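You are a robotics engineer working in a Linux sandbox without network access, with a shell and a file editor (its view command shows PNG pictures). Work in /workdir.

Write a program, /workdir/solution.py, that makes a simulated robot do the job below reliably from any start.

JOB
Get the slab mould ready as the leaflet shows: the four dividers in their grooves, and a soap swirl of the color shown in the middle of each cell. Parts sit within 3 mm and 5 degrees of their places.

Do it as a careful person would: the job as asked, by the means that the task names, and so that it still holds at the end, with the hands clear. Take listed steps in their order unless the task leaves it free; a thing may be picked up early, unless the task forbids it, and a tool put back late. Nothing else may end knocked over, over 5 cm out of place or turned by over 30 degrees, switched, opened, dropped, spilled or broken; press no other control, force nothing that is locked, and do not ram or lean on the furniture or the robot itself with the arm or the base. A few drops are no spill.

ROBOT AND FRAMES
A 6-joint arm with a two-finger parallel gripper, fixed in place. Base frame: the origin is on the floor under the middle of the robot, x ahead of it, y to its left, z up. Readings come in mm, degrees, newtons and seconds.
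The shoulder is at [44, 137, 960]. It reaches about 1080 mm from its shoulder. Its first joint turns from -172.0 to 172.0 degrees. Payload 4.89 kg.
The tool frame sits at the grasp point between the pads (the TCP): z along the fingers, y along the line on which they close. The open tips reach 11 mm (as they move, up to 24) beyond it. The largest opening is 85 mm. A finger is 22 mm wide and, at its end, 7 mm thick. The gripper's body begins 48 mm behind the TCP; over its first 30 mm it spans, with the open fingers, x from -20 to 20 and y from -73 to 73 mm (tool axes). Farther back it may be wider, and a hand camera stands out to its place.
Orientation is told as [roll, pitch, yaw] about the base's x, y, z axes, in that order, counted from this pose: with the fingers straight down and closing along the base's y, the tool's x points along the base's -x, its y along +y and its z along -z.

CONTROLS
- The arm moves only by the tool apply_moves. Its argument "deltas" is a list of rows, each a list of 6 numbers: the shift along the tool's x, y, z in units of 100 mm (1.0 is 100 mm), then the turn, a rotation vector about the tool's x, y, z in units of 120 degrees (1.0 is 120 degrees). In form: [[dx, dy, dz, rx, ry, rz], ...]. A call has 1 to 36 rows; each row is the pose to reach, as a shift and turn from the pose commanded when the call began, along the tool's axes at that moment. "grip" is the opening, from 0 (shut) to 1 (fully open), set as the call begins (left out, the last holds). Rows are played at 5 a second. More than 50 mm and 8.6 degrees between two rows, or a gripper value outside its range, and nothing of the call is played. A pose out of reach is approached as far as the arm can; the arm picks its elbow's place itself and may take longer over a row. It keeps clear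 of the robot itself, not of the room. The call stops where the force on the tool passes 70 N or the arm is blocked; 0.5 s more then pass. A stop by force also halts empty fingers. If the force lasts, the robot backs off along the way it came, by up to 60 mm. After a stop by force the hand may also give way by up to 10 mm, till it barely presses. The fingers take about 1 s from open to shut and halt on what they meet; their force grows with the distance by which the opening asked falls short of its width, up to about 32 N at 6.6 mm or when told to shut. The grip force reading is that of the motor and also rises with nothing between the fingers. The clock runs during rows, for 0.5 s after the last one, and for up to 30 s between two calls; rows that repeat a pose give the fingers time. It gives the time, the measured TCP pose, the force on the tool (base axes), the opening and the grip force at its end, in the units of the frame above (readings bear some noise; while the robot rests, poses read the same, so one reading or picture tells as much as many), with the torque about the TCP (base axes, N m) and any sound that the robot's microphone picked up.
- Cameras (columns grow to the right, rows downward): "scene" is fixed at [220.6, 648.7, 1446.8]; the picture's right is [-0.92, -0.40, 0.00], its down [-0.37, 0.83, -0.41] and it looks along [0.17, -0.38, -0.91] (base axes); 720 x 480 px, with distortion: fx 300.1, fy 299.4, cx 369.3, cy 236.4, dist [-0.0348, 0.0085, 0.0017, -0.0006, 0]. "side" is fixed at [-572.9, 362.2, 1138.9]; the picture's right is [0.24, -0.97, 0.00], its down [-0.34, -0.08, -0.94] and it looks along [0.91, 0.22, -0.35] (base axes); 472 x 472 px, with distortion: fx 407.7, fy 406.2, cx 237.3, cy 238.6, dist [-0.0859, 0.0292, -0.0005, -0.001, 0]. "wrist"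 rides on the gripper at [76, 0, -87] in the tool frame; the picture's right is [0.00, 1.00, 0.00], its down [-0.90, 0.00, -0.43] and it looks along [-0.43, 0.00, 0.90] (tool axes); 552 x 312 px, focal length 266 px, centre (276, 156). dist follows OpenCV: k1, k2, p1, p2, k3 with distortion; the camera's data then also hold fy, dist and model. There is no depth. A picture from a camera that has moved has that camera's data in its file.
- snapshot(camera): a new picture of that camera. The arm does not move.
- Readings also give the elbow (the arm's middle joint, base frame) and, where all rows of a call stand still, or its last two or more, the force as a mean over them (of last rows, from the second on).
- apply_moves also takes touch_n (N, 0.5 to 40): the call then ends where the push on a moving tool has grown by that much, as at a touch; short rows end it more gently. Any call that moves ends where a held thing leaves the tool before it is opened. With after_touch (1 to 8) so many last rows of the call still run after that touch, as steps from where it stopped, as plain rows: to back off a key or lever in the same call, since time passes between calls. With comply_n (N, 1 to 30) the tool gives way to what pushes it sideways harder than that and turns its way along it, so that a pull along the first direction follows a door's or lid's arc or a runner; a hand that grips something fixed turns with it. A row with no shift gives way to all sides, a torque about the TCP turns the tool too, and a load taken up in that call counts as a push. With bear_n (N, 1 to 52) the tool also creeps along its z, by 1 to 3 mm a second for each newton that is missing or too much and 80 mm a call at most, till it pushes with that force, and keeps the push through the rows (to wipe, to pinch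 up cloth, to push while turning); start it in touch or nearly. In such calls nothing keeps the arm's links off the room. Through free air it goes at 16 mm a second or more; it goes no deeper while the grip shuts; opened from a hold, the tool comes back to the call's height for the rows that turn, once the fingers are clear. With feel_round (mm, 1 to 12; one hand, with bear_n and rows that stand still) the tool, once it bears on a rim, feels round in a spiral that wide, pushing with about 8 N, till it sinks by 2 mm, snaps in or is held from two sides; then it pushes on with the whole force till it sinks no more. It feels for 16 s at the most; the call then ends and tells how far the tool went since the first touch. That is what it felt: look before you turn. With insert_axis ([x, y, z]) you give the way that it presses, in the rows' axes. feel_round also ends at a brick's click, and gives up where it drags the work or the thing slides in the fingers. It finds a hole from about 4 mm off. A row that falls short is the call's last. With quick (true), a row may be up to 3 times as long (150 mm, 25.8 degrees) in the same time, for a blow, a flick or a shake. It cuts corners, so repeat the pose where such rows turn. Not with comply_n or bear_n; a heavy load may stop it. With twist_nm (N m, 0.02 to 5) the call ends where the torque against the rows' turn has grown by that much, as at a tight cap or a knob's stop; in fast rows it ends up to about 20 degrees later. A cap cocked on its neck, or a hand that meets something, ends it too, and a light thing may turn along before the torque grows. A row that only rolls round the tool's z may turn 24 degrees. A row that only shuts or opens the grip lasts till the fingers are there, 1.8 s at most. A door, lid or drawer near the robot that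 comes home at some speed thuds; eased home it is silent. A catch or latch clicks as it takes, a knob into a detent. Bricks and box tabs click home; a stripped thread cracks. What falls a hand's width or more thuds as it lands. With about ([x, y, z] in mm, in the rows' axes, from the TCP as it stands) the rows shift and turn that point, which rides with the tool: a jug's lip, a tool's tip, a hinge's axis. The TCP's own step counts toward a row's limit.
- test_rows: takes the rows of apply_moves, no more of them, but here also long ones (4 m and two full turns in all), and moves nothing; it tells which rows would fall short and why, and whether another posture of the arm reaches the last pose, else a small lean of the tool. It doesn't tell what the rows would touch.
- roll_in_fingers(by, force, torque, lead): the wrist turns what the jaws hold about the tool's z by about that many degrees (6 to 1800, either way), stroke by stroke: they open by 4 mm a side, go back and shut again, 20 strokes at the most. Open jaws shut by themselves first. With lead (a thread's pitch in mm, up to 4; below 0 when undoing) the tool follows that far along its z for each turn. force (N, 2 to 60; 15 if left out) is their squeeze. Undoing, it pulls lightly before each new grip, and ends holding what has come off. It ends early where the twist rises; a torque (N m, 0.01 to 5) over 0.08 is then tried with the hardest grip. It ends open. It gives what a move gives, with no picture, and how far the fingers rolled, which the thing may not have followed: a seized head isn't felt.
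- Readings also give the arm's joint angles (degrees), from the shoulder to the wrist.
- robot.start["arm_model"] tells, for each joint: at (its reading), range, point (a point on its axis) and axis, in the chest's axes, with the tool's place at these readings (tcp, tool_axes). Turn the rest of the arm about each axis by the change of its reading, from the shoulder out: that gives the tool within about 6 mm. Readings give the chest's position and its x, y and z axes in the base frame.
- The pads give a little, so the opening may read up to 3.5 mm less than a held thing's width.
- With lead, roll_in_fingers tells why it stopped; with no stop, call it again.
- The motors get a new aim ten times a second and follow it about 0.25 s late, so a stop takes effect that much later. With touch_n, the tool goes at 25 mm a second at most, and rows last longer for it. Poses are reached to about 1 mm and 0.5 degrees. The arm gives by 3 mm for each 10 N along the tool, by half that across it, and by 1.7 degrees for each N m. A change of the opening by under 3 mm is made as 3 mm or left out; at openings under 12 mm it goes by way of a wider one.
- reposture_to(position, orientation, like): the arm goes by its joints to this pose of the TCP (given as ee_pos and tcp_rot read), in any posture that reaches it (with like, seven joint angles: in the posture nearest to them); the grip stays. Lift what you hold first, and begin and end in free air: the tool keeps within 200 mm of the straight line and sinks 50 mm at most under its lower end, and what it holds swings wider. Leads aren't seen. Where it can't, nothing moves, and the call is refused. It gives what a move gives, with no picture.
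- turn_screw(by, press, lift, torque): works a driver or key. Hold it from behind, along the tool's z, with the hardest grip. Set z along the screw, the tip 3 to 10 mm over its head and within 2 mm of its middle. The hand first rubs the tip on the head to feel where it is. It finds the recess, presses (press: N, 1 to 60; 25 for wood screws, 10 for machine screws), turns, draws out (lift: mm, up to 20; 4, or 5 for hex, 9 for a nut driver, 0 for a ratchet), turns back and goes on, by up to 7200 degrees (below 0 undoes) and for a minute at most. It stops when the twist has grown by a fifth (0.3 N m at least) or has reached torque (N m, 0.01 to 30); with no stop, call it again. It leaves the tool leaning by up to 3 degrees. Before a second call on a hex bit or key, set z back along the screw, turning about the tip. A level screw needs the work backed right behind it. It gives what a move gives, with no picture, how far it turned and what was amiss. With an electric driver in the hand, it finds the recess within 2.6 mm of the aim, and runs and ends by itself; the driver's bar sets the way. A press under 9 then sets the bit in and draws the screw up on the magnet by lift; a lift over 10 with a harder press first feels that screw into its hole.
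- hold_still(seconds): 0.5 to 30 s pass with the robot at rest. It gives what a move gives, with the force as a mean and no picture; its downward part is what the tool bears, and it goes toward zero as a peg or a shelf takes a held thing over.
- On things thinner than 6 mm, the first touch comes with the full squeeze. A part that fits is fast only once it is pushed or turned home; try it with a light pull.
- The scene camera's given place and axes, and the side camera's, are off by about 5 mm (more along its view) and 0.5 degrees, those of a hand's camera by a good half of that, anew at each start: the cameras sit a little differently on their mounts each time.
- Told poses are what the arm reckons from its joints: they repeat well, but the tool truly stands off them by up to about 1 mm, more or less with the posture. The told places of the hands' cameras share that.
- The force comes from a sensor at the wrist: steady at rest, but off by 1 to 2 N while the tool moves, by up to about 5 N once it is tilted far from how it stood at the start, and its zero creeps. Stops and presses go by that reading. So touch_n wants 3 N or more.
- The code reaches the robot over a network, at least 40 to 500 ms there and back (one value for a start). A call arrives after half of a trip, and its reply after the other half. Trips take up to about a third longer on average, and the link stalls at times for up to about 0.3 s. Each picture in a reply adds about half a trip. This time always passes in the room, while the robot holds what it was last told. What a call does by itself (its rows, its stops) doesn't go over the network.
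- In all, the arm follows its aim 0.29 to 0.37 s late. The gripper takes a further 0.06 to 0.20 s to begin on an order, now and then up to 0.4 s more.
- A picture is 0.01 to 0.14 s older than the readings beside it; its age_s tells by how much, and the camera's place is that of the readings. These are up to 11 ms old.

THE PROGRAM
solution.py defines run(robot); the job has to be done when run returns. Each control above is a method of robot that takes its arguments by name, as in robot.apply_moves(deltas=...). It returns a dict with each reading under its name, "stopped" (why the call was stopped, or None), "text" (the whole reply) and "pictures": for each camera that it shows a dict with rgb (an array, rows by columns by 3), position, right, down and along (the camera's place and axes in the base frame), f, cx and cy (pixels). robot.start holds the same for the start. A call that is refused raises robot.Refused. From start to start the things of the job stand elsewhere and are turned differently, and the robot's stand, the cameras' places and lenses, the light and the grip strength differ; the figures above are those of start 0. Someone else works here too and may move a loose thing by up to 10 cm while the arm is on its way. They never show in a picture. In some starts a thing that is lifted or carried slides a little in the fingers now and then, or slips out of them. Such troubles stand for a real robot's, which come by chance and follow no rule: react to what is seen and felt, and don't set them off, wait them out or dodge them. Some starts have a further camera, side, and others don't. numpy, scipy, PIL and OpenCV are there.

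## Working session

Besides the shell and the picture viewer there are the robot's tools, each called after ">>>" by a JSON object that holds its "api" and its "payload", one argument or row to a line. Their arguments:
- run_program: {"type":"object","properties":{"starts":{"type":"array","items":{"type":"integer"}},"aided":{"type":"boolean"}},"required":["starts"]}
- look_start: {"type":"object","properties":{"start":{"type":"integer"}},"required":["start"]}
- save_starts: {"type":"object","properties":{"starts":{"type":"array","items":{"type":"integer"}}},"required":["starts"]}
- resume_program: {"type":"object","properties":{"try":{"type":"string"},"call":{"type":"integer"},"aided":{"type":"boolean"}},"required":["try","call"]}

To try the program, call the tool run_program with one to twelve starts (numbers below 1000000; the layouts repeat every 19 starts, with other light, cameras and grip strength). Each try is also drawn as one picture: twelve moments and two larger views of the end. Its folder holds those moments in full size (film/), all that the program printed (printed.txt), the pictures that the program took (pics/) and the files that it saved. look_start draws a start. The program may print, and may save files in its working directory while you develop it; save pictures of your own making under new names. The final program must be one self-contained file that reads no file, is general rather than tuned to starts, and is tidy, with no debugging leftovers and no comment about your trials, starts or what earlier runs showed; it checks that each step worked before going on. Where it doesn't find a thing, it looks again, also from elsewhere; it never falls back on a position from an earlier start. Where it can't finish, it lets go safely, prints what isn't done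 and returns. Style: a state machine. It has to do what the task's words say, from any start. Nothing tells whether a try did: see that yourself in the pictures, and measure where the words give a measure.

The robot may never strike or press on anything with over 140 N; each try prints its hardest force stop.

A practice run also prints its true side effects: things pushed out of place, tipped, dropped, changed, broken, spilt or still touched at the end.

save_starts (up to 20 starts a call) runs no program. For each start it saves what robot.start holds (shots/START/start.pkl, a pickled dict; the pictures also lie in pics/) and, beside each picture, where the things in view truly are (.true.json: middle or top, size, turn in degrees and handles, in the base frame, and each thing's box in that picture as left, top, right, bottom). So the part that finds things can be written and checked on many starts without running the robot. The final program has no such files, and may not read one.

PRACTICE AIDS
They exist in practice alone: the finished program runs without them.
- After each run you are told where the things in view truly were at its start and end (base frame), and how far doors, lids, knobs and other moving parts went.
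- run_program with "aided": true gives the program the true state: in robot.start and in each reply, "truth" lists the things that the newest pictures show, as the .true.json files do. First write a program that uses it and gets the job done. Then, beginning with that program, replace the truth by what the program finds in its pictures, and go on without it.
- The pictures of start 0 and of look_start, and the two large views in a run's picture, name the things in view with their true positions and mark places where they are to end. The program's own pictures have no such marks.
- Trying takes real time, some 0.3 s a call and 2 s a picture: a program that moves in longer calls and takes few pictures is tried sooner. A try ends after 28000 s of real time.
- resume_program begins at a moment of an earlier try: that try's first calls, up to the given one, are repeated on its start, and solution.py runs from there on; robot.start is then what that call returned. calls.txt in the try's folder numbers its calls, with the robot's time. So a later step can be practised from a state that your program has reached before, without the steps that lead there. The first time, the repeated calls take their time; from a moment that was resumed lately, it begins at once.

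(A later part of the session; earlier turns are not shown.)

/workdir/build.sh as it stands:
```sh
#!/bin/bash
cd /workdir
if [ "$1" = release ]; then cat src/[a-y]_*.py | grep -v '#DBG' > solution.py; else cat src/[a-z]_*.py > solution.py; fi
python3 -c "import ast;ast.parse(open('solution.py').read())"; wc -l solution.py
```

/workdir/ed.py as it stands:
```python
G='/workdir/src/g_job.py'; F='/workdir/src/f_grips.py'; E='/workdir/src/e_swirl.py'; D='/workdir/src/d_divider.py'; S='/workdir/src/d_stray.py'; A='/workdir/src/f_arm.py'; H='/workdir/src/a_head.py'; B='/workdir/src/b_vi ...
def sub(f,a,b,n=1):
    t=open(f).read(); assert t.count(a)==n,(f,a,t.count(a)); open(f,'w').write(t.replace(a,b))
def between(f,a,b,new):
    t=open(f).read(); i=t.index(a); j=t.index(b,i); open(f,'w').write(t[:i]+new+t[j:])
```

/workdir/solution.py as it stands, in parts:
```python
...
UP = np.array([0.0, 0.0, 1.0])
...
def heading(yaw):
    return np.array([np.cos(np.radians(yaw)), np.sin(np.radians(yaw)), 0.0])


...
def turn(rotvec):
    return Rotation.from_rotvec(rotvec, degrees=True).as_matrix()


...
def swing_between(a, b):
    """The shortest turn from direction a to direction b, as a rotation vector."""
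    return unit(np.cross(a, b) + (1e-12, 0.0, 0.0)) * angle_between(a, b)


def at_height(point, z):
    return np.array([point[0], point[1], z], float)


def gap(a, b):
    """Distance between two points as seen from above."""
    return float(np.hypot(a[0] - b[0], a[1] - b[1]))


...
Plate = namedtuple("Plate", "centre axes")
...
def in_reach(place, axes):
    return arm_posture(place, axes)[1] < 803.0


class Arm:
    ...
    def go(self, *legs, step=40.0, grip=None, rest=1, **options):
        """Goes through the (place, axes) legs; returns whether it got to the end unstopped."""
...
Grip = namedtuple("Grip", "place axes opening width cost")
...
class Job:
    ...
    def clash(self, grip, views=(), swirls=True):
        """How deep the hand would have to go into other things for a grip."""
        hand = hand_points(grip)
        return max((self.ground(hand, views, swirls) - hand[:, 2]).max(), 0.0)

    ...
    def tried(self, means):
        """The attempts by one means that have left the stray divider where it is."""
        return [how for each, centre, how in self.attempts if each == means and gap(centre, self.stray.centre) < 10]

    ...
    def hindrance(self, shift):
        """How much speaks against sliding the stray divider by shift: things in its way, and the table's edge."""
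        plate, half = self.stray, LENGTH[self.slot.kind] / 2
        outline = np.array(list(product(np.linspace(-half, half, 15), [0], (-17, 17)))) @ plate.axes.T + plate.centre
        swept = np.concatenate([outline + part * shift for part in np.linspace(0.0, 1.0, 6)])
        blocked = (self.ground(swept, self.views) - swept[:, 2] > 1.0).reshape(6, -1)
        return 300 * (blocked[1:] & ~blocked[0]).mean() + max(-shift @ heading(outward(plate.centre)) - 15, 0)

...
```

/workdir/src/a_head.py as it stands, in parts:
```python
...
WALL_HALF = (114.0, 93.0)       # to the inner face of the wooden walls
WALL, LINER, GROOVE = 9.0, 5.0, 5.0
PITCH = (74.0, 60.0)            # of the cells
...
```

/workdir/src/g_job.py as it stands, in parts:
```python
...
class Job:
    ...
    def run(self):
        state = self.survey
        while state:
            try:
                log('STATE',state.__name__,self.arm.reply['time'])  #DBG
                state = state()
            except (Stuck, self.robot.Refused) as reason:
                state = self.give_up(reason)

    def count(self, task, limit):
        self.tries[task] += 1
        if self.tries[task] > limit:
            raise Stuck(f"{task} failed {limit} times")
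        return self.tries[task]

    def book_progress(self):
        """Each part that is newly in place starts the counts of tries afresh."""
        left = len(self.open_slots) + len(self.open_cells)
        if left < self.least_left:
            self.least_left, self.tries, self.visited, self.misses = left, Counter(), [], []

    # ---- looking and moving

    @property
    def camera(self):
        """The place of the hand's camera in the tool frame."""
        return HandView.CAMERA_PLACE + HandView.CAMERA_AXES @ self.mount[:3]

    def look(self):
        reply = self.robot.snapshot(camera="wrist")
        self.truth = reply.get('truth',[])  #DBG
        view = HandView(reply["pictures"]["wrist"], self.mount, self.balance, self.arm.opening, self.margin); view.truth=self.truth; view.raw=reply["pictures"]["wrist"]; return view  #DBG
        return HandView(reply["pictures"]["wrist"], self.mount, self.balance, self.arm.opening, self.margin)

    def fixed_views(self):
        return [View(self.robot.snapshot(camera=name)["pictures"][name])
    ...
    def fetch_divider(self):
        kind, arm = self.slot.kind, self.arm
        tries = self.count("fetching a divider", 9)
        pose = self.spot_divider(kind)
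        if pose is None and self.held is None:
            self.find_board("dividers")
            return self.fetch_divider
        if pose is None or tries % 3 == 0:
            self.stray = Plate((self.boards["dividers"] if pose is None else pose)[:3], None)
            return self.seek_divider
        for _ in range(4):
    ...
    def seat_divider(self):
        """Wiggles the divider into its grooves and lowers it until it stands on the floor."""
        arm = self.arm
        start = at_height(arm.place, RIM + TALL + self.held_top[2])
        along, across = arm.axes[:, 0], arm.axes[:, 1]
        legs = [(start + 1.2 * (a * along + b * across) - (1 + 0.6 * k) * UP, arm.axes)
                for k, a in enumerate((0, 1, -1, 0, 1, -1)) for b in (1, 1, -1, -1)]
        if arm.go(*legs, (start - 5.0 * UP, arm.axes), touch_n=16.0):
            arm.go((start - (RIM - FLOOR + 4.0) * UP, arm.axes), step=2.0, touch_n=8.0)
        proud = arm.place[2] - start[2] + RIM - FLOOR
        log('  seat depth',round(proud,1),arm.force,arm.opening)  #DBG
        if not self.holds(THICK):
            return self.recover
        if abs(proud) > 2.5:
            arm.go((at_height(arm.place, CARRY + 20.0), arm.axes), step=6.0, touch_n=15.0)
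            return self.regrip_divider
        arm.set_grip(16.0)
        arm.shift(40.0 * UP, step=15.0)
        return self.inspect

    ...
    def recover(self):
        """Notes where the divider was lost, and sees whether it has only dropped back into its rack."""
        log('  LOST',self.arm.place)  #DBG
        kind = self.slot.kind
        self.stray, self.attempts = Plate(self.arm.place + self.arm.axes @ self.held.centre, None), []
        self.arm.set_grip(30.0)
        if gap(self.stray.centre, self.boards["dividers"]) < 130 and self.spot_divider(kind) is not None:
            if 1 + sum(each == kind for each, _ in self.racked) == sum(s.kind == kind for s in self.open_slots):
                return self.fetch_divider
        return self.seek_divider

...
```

```bash
cd /workdir && python3 - <<'EOF'
from ed import *
sub(H,'WALL, LINER, GROOVE = 9.0, 5.0, 5.0','WALL, LINER = 9.0, 5.0')
sub(A,'''    @property
    def force(self):
        return np.array(self.reply["ft_force"], float)

''','')
t=open(G).read().replace('arm.force','arm.reply["ft_force"]'); open(G,'w').write(t)
sub(G,'''        kind, arm = self.slot.kind, self.arm
        self.count("carrying a divider", 16)''','''        kind = self.slot.kind
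        self.count("carrying a divider", 16)''')
sub(G,'except (Stuck, self.robot.Refused) as reason:','except (Stuck, self.robot.Refused, ValueError) as reason:')
EOF
./build.sh release; python3 t_lint.py | head -4; awk 'length>120{print FILENAME": "FNR": "$0}' src/[a-y]_*.py | grep -v DBG
```

```text
2016 solution.py
write-only attrs []
long lines [(1044, 121), (1657, 122), (1670, 121), (1717, 121), (1920, 122), (1936, 122)]
['    r, g, b = np.moveaxis(np.log(np.maximum(rgb, 0) + 4.0), -1, 0)', '        image = np.nan_to_num(130.0 * np.log(view.rgb / 45.0 + 1.0)).clip(0, 255).astype(np.uint8)', '    white = np.log(cv2.remap(view.rgb[..., 2], uv[..., 0], uv[..., 1], cv2.INTER_LINEAR,']
src/f_grips.py: 58:                 grips += [Grip(place + axes @ off, axes, width + play, width, cost + 2 * (11 - play + np.abs(off).sum()))
src/g_job.py: 572:         shift = min((far * heading(along + yaw) for far in (20, 40, 70, 100, 140) for yaw in range(0, 360, 15)), key=cost)
src/g_job.py: 585:             return (grip.cost + 0.3 * self.hindrance(far * way) + 10 * sum(self.clash(each, self.views) for each in path)
src/g_job.py: 635:             plate = Plate(plate.centre, turn(swing_between(plate.axes[:, 2], plate.axes[:, 2] * (1, 1, 0))) @ plate.axes)
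src/g_job.py: 848:         arm.go((at_height(place, max(arm.place[2], place[2] + 50.0)), axes), (place + 50.0 * UP, axes), step=20.0, rest=0)
src/g_job.py: 865:             room = min([gap(spot, s.centre) for s in self.swirls] + [gap(spot, miss) + 25 for miss in self.misses] + [60])
```

View /workdir/runs/038_start25/pics/000_scene.png

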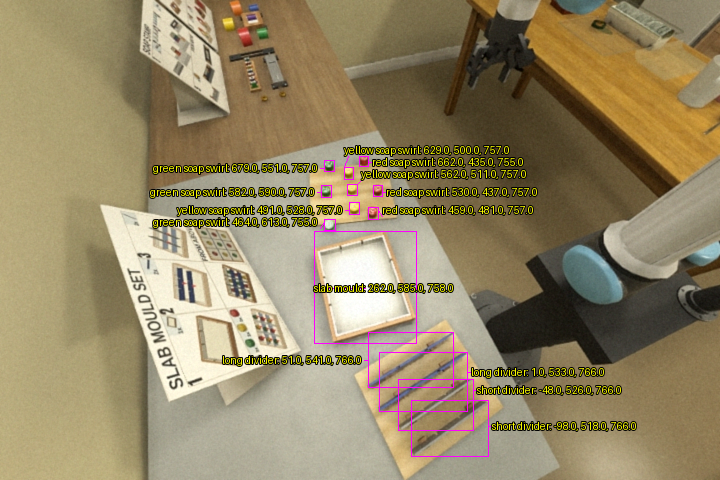

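View /workdir/runs/037_start25/film.png

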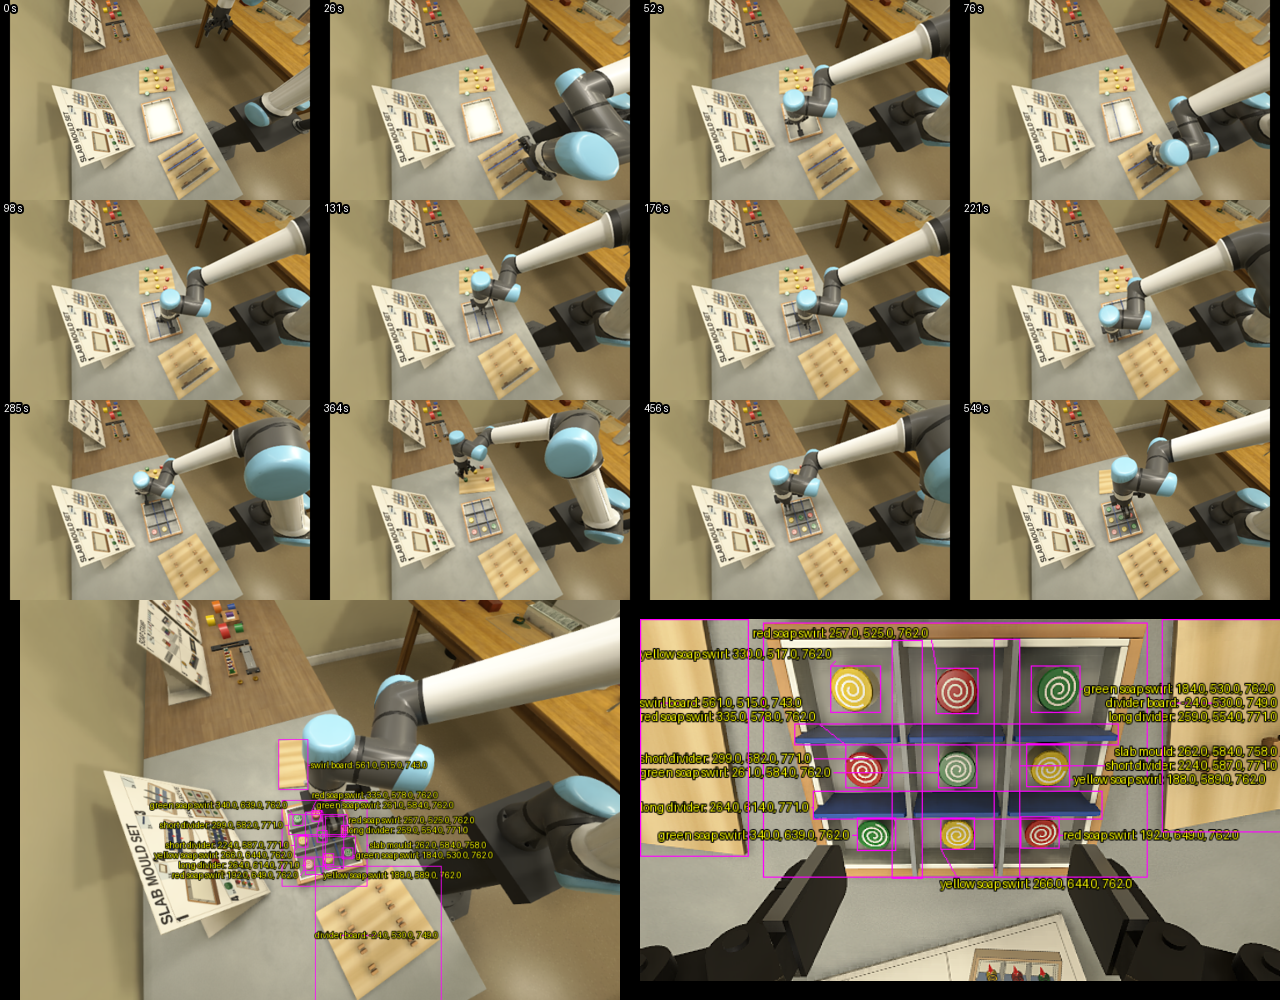

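```bash
cd /workdir && python3 - <<'EOF'
from ed import *
sub(F,'''                grips += [Grip(place + axes @ off, axes, width + play, width, cost + 2 * (11 - play + np.abs(off).sum()))
''','''                grips += [Grip(place + axes @ off, axes, width + play, width,
                               cost + 2 * (11 - play + np.abs(off).sum()))
''')
sub(G,'''        shift = min((far * heading(along + yaw) for far in (20, 40, 70, 100, 140) for yaw in range(0, 360, 15)), key=cost)
''','''        shifts = [far * heading(along + yaw) for far in (20, 40, 70, 100, 140) for yaw in range(0, 360, 15)]
        shift = min(shifts, key=cost)
''')
sub(G,'''            return (grip.cost + 0.3 * self.hindrance(far * way) + 10 * sum(self.clash(each, self.views) for each in path)
                    + 1e3 * (not in_reach(*grip[:2])) + 60 * sum(gap(grip.place, p) < 9 for p in self.tried("shove")))
''','''            return (grip.cost + 0.3 * self.hindrance(far * way) + 1e3 * (not in_reach(*grip[:2]))
                    + 10 * sum(self.clash(each, self.views) for each in path)
                    + 60 * sum(gap(grip.place, place) < 9 for place in self.tried("shove")))
''')
sub(G,'''            plate = Plate(plate.centre, turn(swing_between(plate.axes[:, 2], plate.axes[:, 2] * (1, 1, 0))) @ plate.axes)
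''','''            levelling = swing_between(plate.axes[:, 2], plate.axes[:, 2] * (1, 1, 0))
            plate = Plate(plate.centre, turn(levelling) @ plate.axes)
''')
sub(G,'''        arm.go((at_height(place, max(arm.place[2], place[2] + 50.0)), axes), (place + 50.0 * UP, axes), step=20.0, rest=0)
''','''        above = place + 50.0 * UP
        arm.go((at_height(above, max(arm.place[2], above[2])), axes), (above, axes), step=20.0, rest=0)
''')
sub(G,'''            room = min([gap(spot, s.centre) for s in self.swirls] + [gap(spot, miss) + 25 for miss in self.misses] + [60])
''','''            room = min([60] + [gap(spot, s.centre) for s in self.swirls]
                       + [gap(spot, miss) + 25 for miss in self.misses])
''')
EOF
./build.sh release; python3 t_lint.py | head -3; cp solution.py v/release_a.py
```

```text
2022 solution.py
write-only attrs []
long lines []
['    r, g, b = np.moveaxis(np.log(np.maximum(rgb, 0) + 4.0), -1, 0)', '        image = np.nan_to_num(130.0 * np.log(view.rgb / 45.0 + 1.0)).clip(0, 255).astype(np.uint8)', '    white = np.log(cv2.remap(view.rgb[..., 2], uv[..., 0], uv[..., 1], cv2.INTER_LINEAR,']
```

>>> {"api": "run_program", "payload": {
  "starts": [51,52,53,54,55,56,57,58,59,60,61,62],
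  "aided": false
}}

```text
start 51: the program ran to its end; ended at 616 s after 269 calls; force stops 0; side effects: none; picture: runs/039_start51/film.png
truly, at the start (base frame, mm): slab mould middle [313.0, 543.0, 758.0], turned 78.0 degrees; long divider middle [24.0, 457.0, 766.0], turned 73.0 degrees; short divider middle [-72.0, 485.0, 766.0], turned 73.0 degrees; long divider middle [72.0, 443.0, 766.0], turned 73.0 degrees; short divider middle [-24.0, 471.0, 766.0], turned 73.0 degrees; red soap swirl middle [603.0, 372.0, 757.0], turned -86.0 degrees; yellow soap swirl middle [551.0, 434.0, 756.0], turned -85.0 degrees; green soap swirl middle [591.0, 521.0, 757.0], turned 8.0 degrees; yellow soap swirl middle [668.0, 444.0, 757.0], turned 55.0 degrees; green soap swirl middle [663.0, 525.0, 757.0], turned 102.0 degrees; red soap swirl middle [671.0, 369.0, 757.0], turned 149.0 degrees; green soap swirl middle [726.0, 529.0, 757.0], turned -164.0 degrees; red soap swirl middle [738.0, 375.0, 757.0], turned -117.0 degrees; yellow soap swirl middle [736.0, 454.0, 757.0], turned -70.0 degrees; divider board middle [0.0, 464.0, 749.0], turned -17.0 degrees
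truly, at the end (base frame, mm): slab mould middle [313.0, 543.0, 758.0], turned 78.0 degrees; long divider middle [284.0, 549.0, 771.0], turned 78.0 degrees; short divider middle [306.0, 507.0, 771.0], turned -12.0 degrees; long divider middle [342.0, 537.0, 771.0], turned 78.0 degrees; short divider middle [320.0, 580.0, 771.0], turned -12.0 degrees; red soap swirl middle [254.0, 556.0, 762.0], turned -120.0 degrees; yellow soap swirl middle [239.0, 483.0, 762.0], turned -101.0 degrees; green soap swirl middle [270.0, 628.0, 762.0], turned -37.0 degrees; yellow soap swirl middle [327.0, 615.0, 762.0], turned 18.0 degrees; green soap swirl middle [312.0, 544.0, 762.0], turned 56.0 degrees; red soap swirl middle [298.0, 472.0, 762.0], turned 111.0 degrees; green soap swirl middle [355.0, 459.0, 762.0], turned 154.0 degrees; red soap swirl middle [386.0, 604.0, 762.0], turned -141.0 degrees; yellow soap swirl middle [372.0, 531.0, 762.0], turned -109.0 degrees; divider board middle [0.0, 464.0, 749.0], turned -17.0 degrees; slab mould leaflet middle [440.0, 924.0, 873.0], turned 7.0 degrees
The mould is ready: four dividers and nine swirls are in place.

start 52: the program ran to its end; ended at 605 s after 286 calls; force stops 0; side effects: none; picture: runs/039_start52/film.png
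truly, at the start (base frame, mm): slab mould middle [618.0, 354.0, 758.0], turned -94.0 degrees; long divider middle [419.0, 565.0, 766.0], turned 54.0 degrees; short divider middle [338.0, 623.0, 766.0], turned 54.0 degrees; long divider middle [460.0, 535.0, 766.0], turned 54.0 degrees; short divider middle [379.0, 594.0, 766.0], turned 54.0 degrees; red soap swirl middle [687.0, 118.0, 757.0], turned -135.0 degrees; yellow soap swirl middle [732.0, 168.0, 757.0], turned -88.0 degrees; green soap swirl middle [791.0, 225.0, 757.0], turned -41.0 degrees; yellow soap swirl middle [784.0, 116.0, 757.0], turned 6.0 degrees; green soap swirl middle [842.0, 174.0, 757.0], turned 53.0 degrees; red soap swirl middle [729.0, 65.0, 757.0], turned 100.0 degrees; green soap swirl middle [907.0, 97.0, 757.0], turned -81.0 degrees; red soap swirl middle [777.0, 19.0, 757.0], turned -166.0 degrees; yellow soap swirl middle [836.0, 72.0, 757.0], turned -119.0 degrees; divider board middle [399.0, 579.0, 749.0], turned -36.0 degrees
truly, at the end (base frame, mm): slab mould middle [618.0, 354.0, 758.0], turned -94.0 degrees; long divider middle [588.0, 356.0, 771.0], turned 86.0 degrees; short divider middle [616.0, 317.0, 771.0], turned -4.0 degrees; long divider middle [648.0, 351.0, 771.0], turned 86.0 degrees; short divider middle [621.0, 390.0, 771.0], turned -4.0 degrees; red soap swirl middle [558.0, 359.0, 762.0], turned -138.0 degrees; yellow soap swirl middle [623.0, 427.0, 762.0], turned -98.0 degrees; green soap swirl middle [562.0, 432.0, 762.0], turned -98.0 degrees; yellow soap swirl middle [552.0, 285.0, 762.0], turned 9.0 degrees; green soap swirl middle [617.0, 354.0, 762.0], turned 52.0 degrees; red soap swirl middle [683.0, 423.0, 762.0], turned 98.0 degrees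; green soap swirl middle [672.0, 276.0, 762.0], turned -85.0 degrees; red soap swirl middle [613.0, 280.0, 762.0], turned -160.0 degrees; yellow soap swirl middle [677.0, 349.0, 762.0], turned -125.0 degrees; slab mould leaflet middle [868.0, 534.0, 873.0], turned -48.0 degrees; swirl board middle [785.0, 120.0, 743.0], turned -45.0 degrees
The mould is ready: four dividers and nine swirls are in place.

start 53: the program ran to its end; ended at 641 s after 276 calls; force stops 0; side effects: none; picture: runs/039_start53/film.png
truly, at the start (base frame, mm): slab mould middle [515.0, 275.0, 758.0], turned -34.0 degrees; long divider middle [304.0, 448.0, 766.0], turned 46.0 degrees; short divider middle [232.0, 517.0, 766.0], turned 46.0 degrees; long divider middle [340.0, 414.0, 766.0], turned 46.0 degrees; short divider middle [268.0, 483.0, 766.0], turned 46.0 degrees; red soap swirl middle [585.0, -5.0, 757.0], turned -143.0 degrees; yellow soap swirl middle [637.0, 37.0, 757.0], turned -96.0 degrees; green soap swirl middle [704.0, 85.0, 757.0], turned -49.0 degrees; yellow soap swirl middle [680.0, -21.0, 757.0], turned -2.0 degrees; green soap swirl middle [747.0, 27.0, 757.0], turned 45.0 degrees; red soap swirl middle [619.0, -64.0, 757.0], turned 92.0 degrees; green soap swirl middle [783.0, -23.0, 757.0], turned 139.0 degrees; red soap swirl middle [684.0, -129.0, 757.0], turned 122.0 degrees; yellow soap swirl middle [725.0, -73.0, 757.0], turned -127.0 degrees; swirl board middle [682.0, -18.0, 743.0], turned -53.0 degrees; slab mould leaflet middle [816.0, 398.0, 873.0], turned -46.0 degrees
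truly, at the end (base frame, mm): slab mould middle [515.0, 275.0, 758.0], turned -34.0 degrees; long divider middle [499.0, 251.0, 771.0], turned -34.0 degrees; short divider middle [485.0, 296.0, 771.0], turned 56.0 degrees; long divider middle [532.0, 300.0, 771.0], turned -34.0 degrees; short divider middle [546.0, 255.0, 771.0], turned 56.0 degrees; red soap swirl middle [487.0, 365.0, 762.0], turned -76.0 degrees; yellow soap swirl middle [453.0, 316.0, 762.0], turned -33.0 degrees; green soap swirl middle [420.0, 267.0, 762.0], turned 6.0 degrees; yellow soap swirl middle [548.0, 323.0, 762.0], turned 67.0 degrees; green soap swirl middle [515.0, 275.0, 762.0], turned 105.0 degrees; red soap swirl middle [482.0, 226.0, 762.0], turned 168.0 degrees; green soap swirl middle [609.0, 283.0, 762.0], turned -152.0 degrees; red soap swirl middle [576.0, 234.0, 762.0], turned -158.0 degrees; yellow soap swirl middle [542.0, 184.0, 762.0], turned -53.0 degrees; slab mould leaflet middle [816.0, 398.0, 873.0], turned -46.0 degrees; divider board middle [286.0, 465.0, 749.0], turned -44.0 degrees
The mould is ready: four dividers and nine swirls are in place.

start 54: the program ran to its end; ended at 553 s after 278 calls; force stops 0; side effects: none; picture: runs/039_start54/film.png
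truly, at the start (base frame, mm): slab mould middle [342.0, 593.0, 758.0], turned 6.0 degrees; long divider middle [20.0, 533.0, 766.0], turned 101.0 degrees; short divider middle [-78.0, 514.0, 766.0], turned 101.0 degrees; long divider middle [69.0, 543.0, 766.0], turned 101.0 degrees; short divider middle [-29.0, 524.0, 766.0], turned 101.0 degrees; red soap swirl middle [544.0, 454.0, 757.0], turned -101.0 degrees; yellow soap swirl middle [554.0, 521.0, 757.0], turned -54.0 degrees; green soap swirl middle [570.0, 602.0, 757.0], turned -7.0 degrees; yellow soap swirl middle [625.0, 507.0, 757.0], turned 40.0 degrees; green soap swirl middle [641.0, 588.0, 757.0], turned 87.0 degrees; red soap swirl middle [609.0, 435.0, 757.0], turned 134.0 degrees; green soap swirl middle [702.0, 575.0, 757.0], turned -179.0 degrees; red soap swirl middle [675.0, 423.0, 757.0], turned -132.0 degrees; yellow soap swirl middle [693.0, 500.0, 757.0], turned -85.0 degrees; swirl board middle [624.0, 511.0, 743.0], turned -11.0 degrees
truly, at the end (base frame, mm): slab mould middle [342.0, 593.0, 758.0], turned 6.0 degrees; long divider middle [345.0, 564.0, 771.0], turned 6.0 degrees; short divider middle [305.0, 590.0, 771.0], turned 97.0 degrees; long divider middle [338.0, 624.0, 771.0], turned 6.0 degrees; short divider middle [378.0, 598.0, 771.0], turned 96.0 degrees; red soap swirl middle [262.0, 645.0, 762.0], turned -36.0 degrees; yellow soap swirl middle [268.0, 584.0, 762.0], turned -37.0 degrees; green soap swirl middle [274.0, 526.0, 762.0], turned 51.0 degrees; yellow soap swirl middle [335.0, 652.0, 762.0], turned 102.0 degrees; green soap swirl middle [342.0, 593.0, 762.0], turned 142.0 degrees; red soap swirl middle [349.0, 533.0, 762.0], turned -156.0 degrees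; green soap swirl middle [408.0, 661.0, 762.0], turned -112.0 degrees; red soap swirl middle [415.0, 602.0, 762.0], turned -59.0 degrees; yellow soap swirl middle [422.0, 541.0, 762.0], turned -19.0 degrees; slab mould leaflet middle [440.0, 874.0, 873.0], turned 9.0 degrees; swirl board middle [624.0, 511.0, 743.0], turned -11.0 degrees
The mould is ready: four dividers and nine swirls are in place.

start 55: the program ran to its end; ended at 580 s after 290 calls; force stops 0; side effects: none; picture: runs/039_start55/film.png
truly, at the start (base frame, mm): slab mould middle [378.0, 590.0, 758.0], turned 21.0 degrees; long divider middle [67.0, 573.0, 766.0], turned 70.0 degrees; short divider middle [-27.0, 607.0, 766.0], turned 70.0 degrees; long divider middle [114.0, 556.0, 766.0], turned 70.0 degrees; short divider middle [20.0, 590.0, 766.0], turned 70.0 degrees; red soap swirl middle [593.0, 484.0, 757.0], turned -94.0 degrees; yellow soap swirl middle [595.0, 551.0, 757.0], turned -47.0 degrees; green soap swirl middle [603.0, 633.0, 757.0], turned 0.0 degrees; yellow soap swirl middle [668.0, 546.0, 757.0], turned 47.0 degrees; green soap swirl middle [675.0, 627.0, 757.0], turned 94.0 degrees; red soap swirl middle [660.0, 472.0, 757.0], turned 141.0 degrees; green soap swirl middle [785.0, 598.0, 756.0], turned 130.0 degrees; red soap swirl middle [727.0, 467.0, 757.0], turned -125.0 degrees; yellow soap swirl middle [737.0, 546.0, 757.0], turned -78.0 degrees; divider board middle [44.0, 581.0, 749.0], turned -20.0 degrees
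truly, at the end (base frame, mm): slab mould middle [378.0, 590.0, 758.0], turned 21.0 degrees; long divider middle [389.0, 562.0, 771.0], turned 21.0 degrees; short divider middle [344.0, 577.0, 771.0], turned 111.0 degrees; long divider middle [368.0, 619.0, 771.0], turned 21.0 degrees; short divider middle [413.0, 603.0, 771.0], turned 111.0 degrees; red soap swirl middle [288.0, 619.0, 762.0], turned -13.0 degrees; yellow soap swirl middle [309.0, 564.0, 762.0], turned 31.0 degrees; green soap swirl middle [331.0, 507.0, 762.0], turned 66.0 degrees; yellow soap swirl middle [357.0, 646.0, 762.0], turned 121.0 degrees; green soap swirl middle [379.0, 589.0, 762.0], turned 171.0 degrees; red soap swirl middle [400.0, 534.0, 762.0], turned -141.0 degrees; green soap swirl middle [426.0, 672.0, 762.0], turned -116.0 degrees; red soap swirl middle [447.0, 617.0, 762.0], turned -38.0 degrees; yellow soap swirl middle [469.0, 560.0, 762.0], turned 4.0 degrees; swirl board middle [666.0, 550.0, 743.0], turned -4.0 degrees; slab mould leaflet middle [500.0, 933.0, 873.0], turned 0.0 degrees
The mould is ready: four dividers and nine swirls are in place.

start 56: the program ran to its end; ended at 665 s after 309 calls; force stops 0; side effects: none; picture: runs/039_start56/film.png
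truly, at the start (base frame, mm): slab mould middle [523.0, 290.0, 758.0], turned -53.0 degrees; long divider middle [289.0, 409.0, 766.0], turned 44.0 degrees; short divider middle [219.0, 481.0, 766.0], turned 44.0 degrees; long divider middle [323.0, 373.0, 766.0], turned 44.0 degrees; short divider middle [254.0, 445.0, 766.0], turned 44.0 degrees; red soap swirl middle [620.0, 86.0, 757.0], turned -147.0 degrees; yellow soap swirl middle [675.0, 126.0, 757.0], turned -100.0 degrees; green soap swirl middle [711.0, 207.0, 755.0], turned 36.0 degrees; yellow soap swirl middle [715.0, 65.0, 757.0], turned -6.0 degrees; green soap swirl middle [784.0, 110.0, 757.0], turned 41.0 degrees; red soap swirl middle [652.0, 26.0, 757.0], turned 88.0 degrees; green soap swirl middle [818.0, 57.0, 757.0], turned 135.0 degrees; red soap swirl middle [734.0, -59.0, 755.0], turned -21.0 degrees; yellow soap swirl middle [757.0, 11.0, 757.0], turned -131.0 degrees; divider board middle [271.0, 427.0, 749.0], turned -46.0 degrees; swirl board middle [717.0, 69.0, 743.0], turned -57.0 degrees
truly, at the end (base frame, mm): slab mould middle [523.0, 290.0, 758.0], turned -53.0 degrees; long divider middle [499.0, 271.0, 771.0], turned -53.0 degrees; short divider middle [501.0, 319.0, 771.0], turned 36.0 degrees; long divider middle [548.0, 307.0, 771.0], turned -53.0 degrees; short divider middle [545.0, 260.0, 771.0], turned 36.0 degrees; red soap swirl middle [526.0, 385.0, 762.0], turned -104.0 degrees; yellow soap swirl middle [479.0, 349.0, 762.0], turned -59.0 degrees; green soap swirl middle [431.0, 314.0, 762.0], turned 131.0 degrees; yellow soap swirl middle [570.0, 325.0, 762.0], turned 34.0 degrees; green soap swirl middle [523.0, 290.0, 762.0], turned 79.0 degrees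; red soap swirl middle [476.0, 254.0, 762.0], turned 139.0 degrees; green soap swirl middle [615.0, 266.0, 762.0], turned 173.0 degrees; red soap swirl middle [567.0, 229.0, 762.0], turned 68.0 degrees; yellow soap swirl middle [518.0, 194.0, 762.0], turned -82.0 degrees; divider board middle [271.0, 427.0, 749.0], turned -46.0 degrees; swirl board middle [717.0, 69.0, 743.0], turned -57.0 degrees
The mould is ready: four dividers and nine swirls are in place.

start 57: the program ran to its end; ended at 605 s after 270 calls; force stops 0; side effects: none; picture: runs/039_start57/film.png
truly, at the start (base frame, mm): slab mould middle [265.0, 642.0, 758.0], turned 13.0 degrees; long divider middle [-4.0, 547.0, 766.0], turned 80.0 degrees; short divider middle [-102.0, 565.0, 766.0], turned 80.0 degrees; long divider middle [45.0, 538.0, 766.0], turned 80.0 degrees; short divider middle [-53.0, 556.0, 766.0], turned 80.0 degrees; red soap swirl middle [501.0, 591.0, 757.0], turned -115.0 degrees; yellow soap swirl middle [512.0, 652.0, 757.0], turned -41.0 degrees; green soap swirl middle [562.0, 728.0, 757.0], turned -21.0 degrees; yellow soap swirl middle [593.0, 623.0, 757.0], turned 26.0 degrees; green soap swirl middle [627.0, 698.0, 757.0], turned 73.0 degrees; red soap swirl middle [560.0, 557.0, 757.0], turned 120.0 degrees; green soap swirl middle [684.0, 671.0, 757.0], turned 167.0 degrees; red soap swirl middle [621.0, 530.0, 757.0], turned -146.0 degrees; yellow soap swirl middle [657.0, 600.0, 757.0], turned -99.0 degrees
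truly, at the end (base frame, mm): slab mould middle [265.0, 642.0, 758.0], turned 13.0 degrees; long divider middle [272.0, 613.0, 771.0], turned 13.0 degrees; short divider middle [229.0, 634.0, 771.0], turned 103.0 degrees; long divider middle [258.0, 672.0, 771.0], turned 13.0 degrees; short divider middle [300.0, 651.0, 771.0], turned 103.0 degrees; red soap swirl middle [278.0, 584.0, 762.0], turned -52.0 degrees; yellow soap swirl middle [193.0, 625.0, 762.0], turned 17.0 degrees; green soap swirl middle [207.0, 566.0, 762.0], turned 40.0 degrees; yellow soap swirl middle [251.0, 699.0, 762.0], turned 92.0 degrees; green soap swirl middle [265.0, 641.0, 762.0], turned 131.0 degrees; red soap swirl middle [179.0, 684.0, 762.0], turned -154.0 degrees; green soap swirl middle [322.0, 717.0, 762.0], turned -123.0 degrees; red soap swirl middle [337.0, 658.0, 762.0], turned -72.0 degrees; yellow soap swirl middle [351.0, 599.0, 762.0], turned -35.0 degrees; slab mould leaflet middle [270.0, 951.0, 873.0], turned -9.0 degrees; divider board middle [-28.0, 551.0, 749.0], turned -10.0 degrees
The mould is ready: four dividers and nine swirls are in place.

start 58: the program ran to its end; ended at 614 s after 283 calls; force stops 0; side effects: none; picture: runs/039_start58/film.png
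truly, at the start (base frame, mm): slab mould middle [360.0, 686.0, 758.0], turned -163.0 degrees; long divider middle [78.0, 643.0, 766.0], turned 84.0 degrees; short divider middle [-22.0, 654.0, 766.0], turned 84.0 degrees; long divider middle [127.0, 637.0, 766.0], turned 84.0 degrees; short divider middle [28.0, 648.0, 766.0], turned 84.0 degrees; red soap swirl middle [594.0, 593.0, 757.0], turned -109.0 degrees; yellow soap swirl middle [613.0, 657.0, 757.0], turned -62.0 degrees; green soap swirl middle [598.0, 724.0, 757.0], turned 54.0 degrees; yellow soap swirl middle [682.0, 633.0, 757.0], turned 32.0 degrees; green soap swirl middle [710.0, 710.0, 757.0], turned 79.0 degrees; red soap swirl middle [655.0, 563.0, 757.0], turned 126.0 degrees; green soap swirl middle [769.0, 688.0, 757.0], turned 173.0 degrees; red soap swirl middle [719.0, 542.0, 757.0], turned -140.0 degrees; yellow soap swirl middle [748.0, 615.0, 757.0], turned -93.0 degrees; divider board middle [53.0, 645.0, 749.0], turned -6.0 degrees
truly, at the end (base frame, mm): slab mould middle [360.0, 686.0, 758.0], turned -163.0 degrees; long divider middle [369.0, 658.0, 771.0], turned 17.0 degrees; short divider middle [325.0, 676.0, 771.0], turned 107.0 degrees; long divider middle [352.0, 715.0, 771.0], turned 17.0 degrees; short divider middle [396.0, 697.0, 771.0], turned 107.0 degrees; red soap swirl middle [272.0, 721.0, 762.0], turned -41.0 degrees; yellow soap swirl middle [290.0, 664.0, 762.0], turned 2.0 degrees; green soap swirl middle [306.0, 607.0, 762.0], turned 115.0 degrees; yellow soap swirl middle [343.0, 743.0, 762.0], turned 97.0 degrees; green soap swirl middle [360.0, 686.0, 762.0], turned 152.0 degrees; red soap swirl middle [377.0, 629.0, 762.0], turned -164.0 degrees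; green soap swirl middle [413.0, 764.0, 762.0], turned -116.0 degrees; red soap swirl middle [431.0, 707.0, 762.0], turned -69.0 degrees; yellow soap swirl middle [449.0, 649.0, 762.0], turned -24.0 degrees; divider board middle [53.0, 645.0, 749.0], turned -6.0 degrees; swirl board middle [682.0, 637.0, 743.0], turned -20.0 degrees
The mould is ready: four dividers and nine swirls are in place.

start 59: the program ran to its end; ended at 655 s after 283 calls; force stops 0; side effects: none; picture: runs/039_start59/film.png
truly, at the start (base frame, mm): slab mould middle [367.0, 693.0, 758.0], turned 0.0 degrees; long divider middle [85.0, 590.0, 766.0], turned 82.0 degrees; short divider middle [-14.0, 604.0, 766.0], turned 82.0 degrees; long divider middle [135.0, 583.0, 766.0], turned 82.0 degrees; short divider middle [36.0, 597.0, 766.0], turned 82.0 degrees; red soap swirl middle [562.0, 581.0, 757.0], turned 78.0 degrees; yellow soap swirl middle [571.0, 635.0, 757.0], turned -42.0 degrees; green soap swirl middle [570.0, 718.0, 757.0], turned 5.0 degrees; yellow soap swirl middle [643.0, 637.0, 757.0], turned 52.0 degrees; green soap swirl middle [642.0, 719.0, 757.0], turned 99.0 degrees; red soap swirl middle [642.0, 562.0, 757.0], turned 146.0 degrees; green soap swirl middle [728.0, 714.0, 757.0], turned -136.0 degrees; red soap swirl middle [710.0, 564.0, 757.0], turned -120.0 degrees; yellow soap swirl middle [733.0, 640.0, 757.0], turned -81.0 degrees; divider board middle [61.0, 593.0, 749.0], turned -8.0 degrees
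truly, at the end (base frame, mm): slab mould middle [367.0, 693.0, 758.0], turned 0.0 degrees; long divider middle [367.0, 663.0, 771.0], turned 0.0 degrees; short divider middle [330.0, 693.0, 771.0], turned 90.0 degrees; long divider middle [367.0, 723.0, 771.0], turned 0.0 degrees; short divider middle [404.0, 693.0, 771.0], turned 90.0 degrees; red soap swirl middle [292.0, 752.0, 762.0], turned 126.0 degrees; yellow soap swirl middle [293.0, 691.0, 762.0], turned 2.0 degrees; green soap swirl middle [294.0, 632.0, 762.0], turned 46.0 degrees; yellow soap swirl middle [366.0, 752.0, 762.0], turned 99.0 degrees; green soap swirl middle [367.0, 693.0, 762.0], turned 143.0 degrees; red soap swirl middle [367.0, 633.0, 762.0], turned -159.0 degrees; green soap swirl middle [440.0, 752.0, 762.0], turned -90.0 degrees; red soap swirl middle [441.0, 693.0, 762.0], turned -60.0 degrees; yellow soap swirl middle [441.0, 633.0, 762.0], turned -56.0 degrees; swirl board middle [641.0, 640.0, 743.0], turned 1.0 degrees; divider board middle [61.0, 593.0, 749.0], turned -8.0 degrees
The mould is ready: four dividers and nine swirls are in place.

start 60: the program ran to its end; ended at 610 s after 279 calls; force stops 0; side effects: none; picture: runs/039_start60/film.png
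truly, at the start (base frame, mm): slab mould middle [269.0, 629.0, 758.0], turned -81.0 degrees; long divider middle [-20.0, 649.0, 766.0], turned 99.0 degrees; short divider middle [-119.0, 634.0, 766.0], turned 99.0 degrees; long divider middle [29.0, 657.0, 766.0], turned 99.0 degrees; short divider middle [-69.0, 641.0, 766.0], turned 99.0 degrees; red soap swirl middle [537.0, 580.0, 757.0], turned -93.0 degrees; yellow soap swirl middle [538.0, 647.0, 757.0], turned -46.0 degrees; green soap swirl middle [545.0, 729.0, 757.0], turned 1.0 degrees; yellow soap swirl middle [611.0, 643.0, 757.0], turned 48.0 degrees; green soap swirl middle [617.0, 725.0, 757.0], turned 95.0 degrees; red soap swirl middle [604.0, 569.0, 757.0], turned 142.0 degrees; green soap swirl middle [679.0, 720.0, 757.0], turned -171.0 degrees; red soap swirl middle [671.0, 566.0, 757.0], turned -124.0 degrees; yellow soap swirl middle [680.0, 644.0, 757.0], turned -77.0 degrees
truly, at the end (base frame, mm): slab mould middle [269.0, 629.0, 758.0], turned -81.0 degrees; long divider middle [239.0, 625.0, 771.0], turned 99.0 degrees; short divider middle [275.0, 593.0, 771.0], turned 9.0 degrees; long divider middle [299.0, 635.0, 771.0], turned 99.0 degrees; short divider middle [263.0, 666.0, 771.0], turned 10.0 degrees; red soap swirl middle [209.0, 620.0, 762.0], turned -126.0 degrees; yellow soap swirl middle [222.0, 547.0, 762.0], turned -77.0 degrees; green soap swirl middle [198.0, 693.0, 762.0], turned -36.0 degrees; yellow soap swirl middle [255.0, 703.0, 762.0], turned 17.0 degrees; green soap swirl middle [268.0, 630.0, 762.0], turned 59.0 degrees; red soap swirl middle [280.0, 557.0, 762.0], turned 118.0 degrees; green soap swirl middle [338.0, 566.0, 762.0], turned 157.0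 degrees; red soap swirl middle [315.0, 711.0, 762.0], turned -149.0 degrees; yellow soap swirl middle [327.0, 639.0, 762.0], turned -111.0 degrees; divider board middle [-45.0, 645.0, 749.0], turned 9.0 degrees; swirl board middle [609.0, 647.0, 743.0], turned -3.0 degrees
The mould is ready: four dividers and nine swirls are in place.

start 61: the program ran to its end; ended at 615 s after 279 calls; force stops 0; side effects: none; picture: runs/039_start61/film.png
truly, at the start (base frame, mm): slab mould middle [360.0, 646.0, 758.0], turned -82.0 degrees; long divider middle [48.0, 572.0, 766.0], turned 84.0 degrees; short divider middle [-52.0, 582.0, 766.0], turned 84.0 degrees; long divider middle [97.0, 567.0, 766.0], turned 84.0 degrees; short divider middle [-2.0, 577.0, 766.0], turned 84.0 degrees; red soap swirl middle [564.0, 546.0, 757.0], turned -82.0 degrees; yellow soap swirl middle [553.0, 612.0, 757.0], turned -35.0 degrees; green soap swirl middle [543.0, 694.0, 757.0], turned 12.0 degrees; yellow soap swirl middle [625.0, 622.0, 757.0], turned 59.0 degrees; green soap swirl middle [615.0, 703.0, 757.0], turned 106.0 degrees; red soap swirl middle [632.0, 548.0, 757.0], turned 153.0 degrees; green soap swirl middle [730.0, 704.0, 755.0], turned 116.0 degrees; red soap swirl middle [699.0, 558.0, 757.0], turned -113.0 degrees; yellow soap swirl middle [702.0, 614.0, 757.0], turned -14.0 degrees; swirl board middle [622.0, 625.0, 743.0], turned 8.0 degrees
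truly, at the end (base frame, mm): slab mould middle [360.0, 646.0, 758.0], turned -82.0 degrees; long divider middle [331.0, 641.0, 771.0], turned 98.0 degrees; short divider middle [367.0, 609.0, 771.0], turned 8.0 degrees; long divider middle [391.0, 649.0, 771.0], turned 98.0 degrees; short divider middle [356.0, 682.0, 771.0], turned 8.0 degrees; red soap swirl middle [301.0, 637.0, 762.0], turned -113.0 degrees; yellow soap swirl middle [311.0, 564.0, 762.0], turned -69.0 degrees; green soap swirl middle [291.0, 711.0, 762.0], turned -27.0 degrees; yellow soap swirl middle [349.0, 718.0, 762.0], turned 30.0 degrees; green soap swirl middle [360.0, 646.0, 762.0], turned 73.0 degrees; red soap swirl middle [371.0, 572.0, 762.0], turned 125.0 degrees; green soap swirl middle [430.0, 580.0, 762.0], turned 120.0 degrees; red soap swirl middle [409.0, 727.0, 762.0], turned -141.0 degrees; yellow soap swirl middle [420.0, 654.0, 762.0], turned -36.0 degrees; swirl board middle [622.0, 625.0, 743.0], turned 8.0 degrees; slab mould leaflet middle [463.0, 995.0, 873.0], turned -5.0 degrees
The mould is ready: four dividers and nine swirls are in place.

start 62: the program ran to its end; ended at 692 s after 319 calls; force stops 0; side effects: none; picture: runs/039_start62/film.png
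truly, at the start (base frame, mm): slab mould middle [615.0, 338.0, 758.0], turned -129.0 degrees; long divider middle [416.0, 517.0, 766.0], turned 37.0 degrees; short divider middle [357.0, 597.0, 766.0], turned 37.0 degrees; long divider middle [446.0, 476.0, 766.0], turned 37.0 degrees; short divider middle [387.0, 557.0, 766.0], turned 37.0 degrees; red soap swirl middle [761.0, 118.0, 757.0], turned -170.0 degrees; yellow soap swirl middle [791.0, 165.0, 757.0], turned -79.0 degrees; green soap swirl middle [818.0, 242.0, 757.0], turned 16.0 degrees; yellow soap swirl middle [850.0, 122.0, 757.0], turned 15.0 degrees; green soap swirl middle [899.0, 188.0, 757.0], turned 62.0 degrees; red soap swirl middle [816.0, 69.0, 757.0], turned -130.0 degrees; green soap swirl middle [980.0, 100.0, 755.0], turned 101.0 degrees; red soap swirl middle [918.0, 21.0, 755.0], turned 137.0 degrees; yellow soap swirl middle [909.0, 86.0, 757.0], turned -110.0 degrees; divider board middle [402.0, 537.0, 749.0], turned -53.0 degrees
truly, at the end (base frame, mm): slab mould middle [615.0, 338.0, 758.0], turned -129.0 degrees; long divider middle [592.0, 356.0, 771.0], turned 51.0 degrees; short divider middle [592.0, 308.0, 771.0], turned -39.0 degrees; long divider middle [639.0, 318.0, 771.0], turned 51.0 degrees; short divider middle [639.0, 366.0, 771.0], turned -39.0 degrees; red soap swirl middle [568.0, 376.0, 762.0], turned 156.0 degrees; yellow soap swirl middle [522.0, 318.0, 762.0], turned -90.0 degrees; green soap swirl middle [614.0, 433.0, 762.0], turned -36.0 degrees; yellow soap swirl middle [661.0, 395.0, 762.0], turned -28.0 degrees; green soap swirl middle [614.0, 338.0, 762.0], turned 19.0 degrees; red soap swirl middle [568.0, 281.0, 762.0], turned -160.0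 degrees; green soap swirl middle [614.0, 243.0, 762.0], turned 94.0 degrees; red soap swirl middle [708.0, 358.0, 762.0], turned 133.0 degrees; yellow soap swirl middle [660.0, 301.0, 762.0], turned -172.0 degrees; divider board middle [402.0, 537.0, 749.0], turned -53.0 degrees; slab mould leaflet middle [957.0, 452.0, 873.0], turned -40.0 degrees
The mould is ready: four dividers and nine swirls are in place.
```

```bash
cd /workdir && cat > t_judge.py <<'EOF'
# rows: start | mould x y yaw | long, short, long, short: x y yaw | swirls r y g y g r g r y: x y
import sys, numpy as np
PLAN=("ryg","ygr","gry")
for line in open(sys.argv[1]):
    s,m,d,w=[np.array(p.split(),float) for p in line.split('|')]
    c,sn=np.cos(np.radians(m[2])),np.sin(np.radians(m[2])); R=np.array([[c,-sn],[sn,c]])
    d=d.reshape(4,3); D=(d[:,:2]-m[:2])@R; W=(w.reshape(9,2)-m[:2])@R
    goal=np.array([(0,30*np.sign(p[1])) if k%2==0 else (37*np.sign(p[0]),0) for k,p in enumerate(D)])
    ang=np.abs((d[:,2]-m[2]-[0,90,0,90]+90)%180-90).max()
    cell=np.round(W/(74,60)).astype(int)
    ok=any(all(PLAN[1-h*j][1+h*i]==k for (i,j),k in zip(cell,"rygygrgry")) for h in (1,-1))
    print(int(s[0]),'dividers %.1f mm %.0f deg'%(np.hypot(*(D-goal).T).max(),ang),len({tuple(g) for g in goal}),'| swirls %.1f mm'%np.hypot(*(W-cell*(74,60)).T).max(),len({tuple(x) for x in cell}),'colours',ok)
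EOF
cat > v/r39.txt <<'EOF'
51|313 543 78|284 549 78 306 507 -12 342 537 78 320 580 -12|254 556 239 483 270 628 327 615 312 544 298 472 355 459 386 604 372 531
52|618 354 -94|588 356 86 616 317 -4 648 351 86 621 390 -4|558 359 623 427 562 432 552 285 617 354 683 423 672 276 613 280 677 349
53|515 275 -34|499 251 -34 485 296 56 532 300 -34 546 255 56|487 365 453 316 420 267 548 323 515 275 482 226 609 283 576 234 542 184
54|342 593 6|345 564 6 305 590 97 338 624 6 378 598 96|262 645 268 584 274 526 335 652 342 593 349 533 408 661 415 602 422 541
55|378 590 21|389 562 21 344 577 111 368 619 21 413 603 111|288 619 309 564 331 507 357 646 379 589 400 534 426 672 447 617 469 560
56|523 290 -53|499 271 -53 501 319 36 548 307 -53 545 260 36|526 385 479 349 431 314 570 325 523 290 476 254 615 266 567 229 518 194
57|265 642 13|272 613 13 229 634 103 258 672 13 300 651 103|278 584 193 625 207 566 251 699 265 641 179 684 322 717 337 658 351 599
58|360 686 -163|369 658 17 325 676 107 352 715 17 396 697 107|272 721 290 664 306 607 343 743 360 686 377 629 413 764 431 707 449 649
59|367 693 0|367 663 0 330 693 90 367 723 0 404 693 90|292 752 293 691 294 632 366 752 367 693 367 633 440 752 441 693 441 633
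60|269 629 -81|239 625 99 275 593 9 299 635 99 263 666 10|209 620 222 547 198 693 255 703 268 630 280 557 338 566 315 711 327 639
61|360 646 -82|331 641 98 367 609 8 391 649 98 356 682 8|301 637 311 564 291 711 349 718 360 646 371 572 430 580 409 727 420 654
62|615 338 -129|592 356 51 592 308 -39 639 318 51 639 366 -39|568 376 522 318 614 433 661 395 614 338 568 281 614 243 708 358 660 301
EOF
python3 t_judge.py v/r39.txt; head -5 runs/039_start62/calls.txt; grep -v -E "s (apply_moves|snapshot)$" runs/039_*/calls.txt | cut -c1-150 | grep -v "as much" | head -30
```

```text
51 dividers 1.1 mm 0 deg 4 | swirls 1.6 mm 9 colours True
52 dividers 1.0 mm 0 deg 4 | swirls 1.3 mm 9 colours True
53 dividers 1.2 mm 0 deg 4 | swirls 1.8 mm 9 colours True
54 dividers 1.4 mm 1 deg 4 | swirls 1.4 mm 9 colours True
55 dividers 1.2 mm 0 deg 4 | swirls 1.4 mm 9 colours True
56 dividers 1.5 mm 1 deg 4 | swirls 2.0 mm 9 colours True
57 dividers 1.3 mm 0 deg 4 | swirls 1.6 mm 9 colours True
58 dividers 0.9 mm 0 deg 4 | swirls 1.4 mm 9 colours True
59 dividers 0.0 mm 0 deg 4 | swirls 2.0 mm 9 colours True
60 dividers 1.4 mm 1 deg 4 | swirls 2.6 mm 9 colours True
61 dividers 1.9 mm 0 deg 4 | swirls 1.5 mm 9 colours True
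62 dividers 1.3 mm 0 deg 4 | swirls 1.8 mm 9 colours True
1 3.9 s apply_moves
2 4.0 s snapshot
3 5.9 s apply_moves
4 6.0 s snapshot
5 7.9 s apply_moves
```

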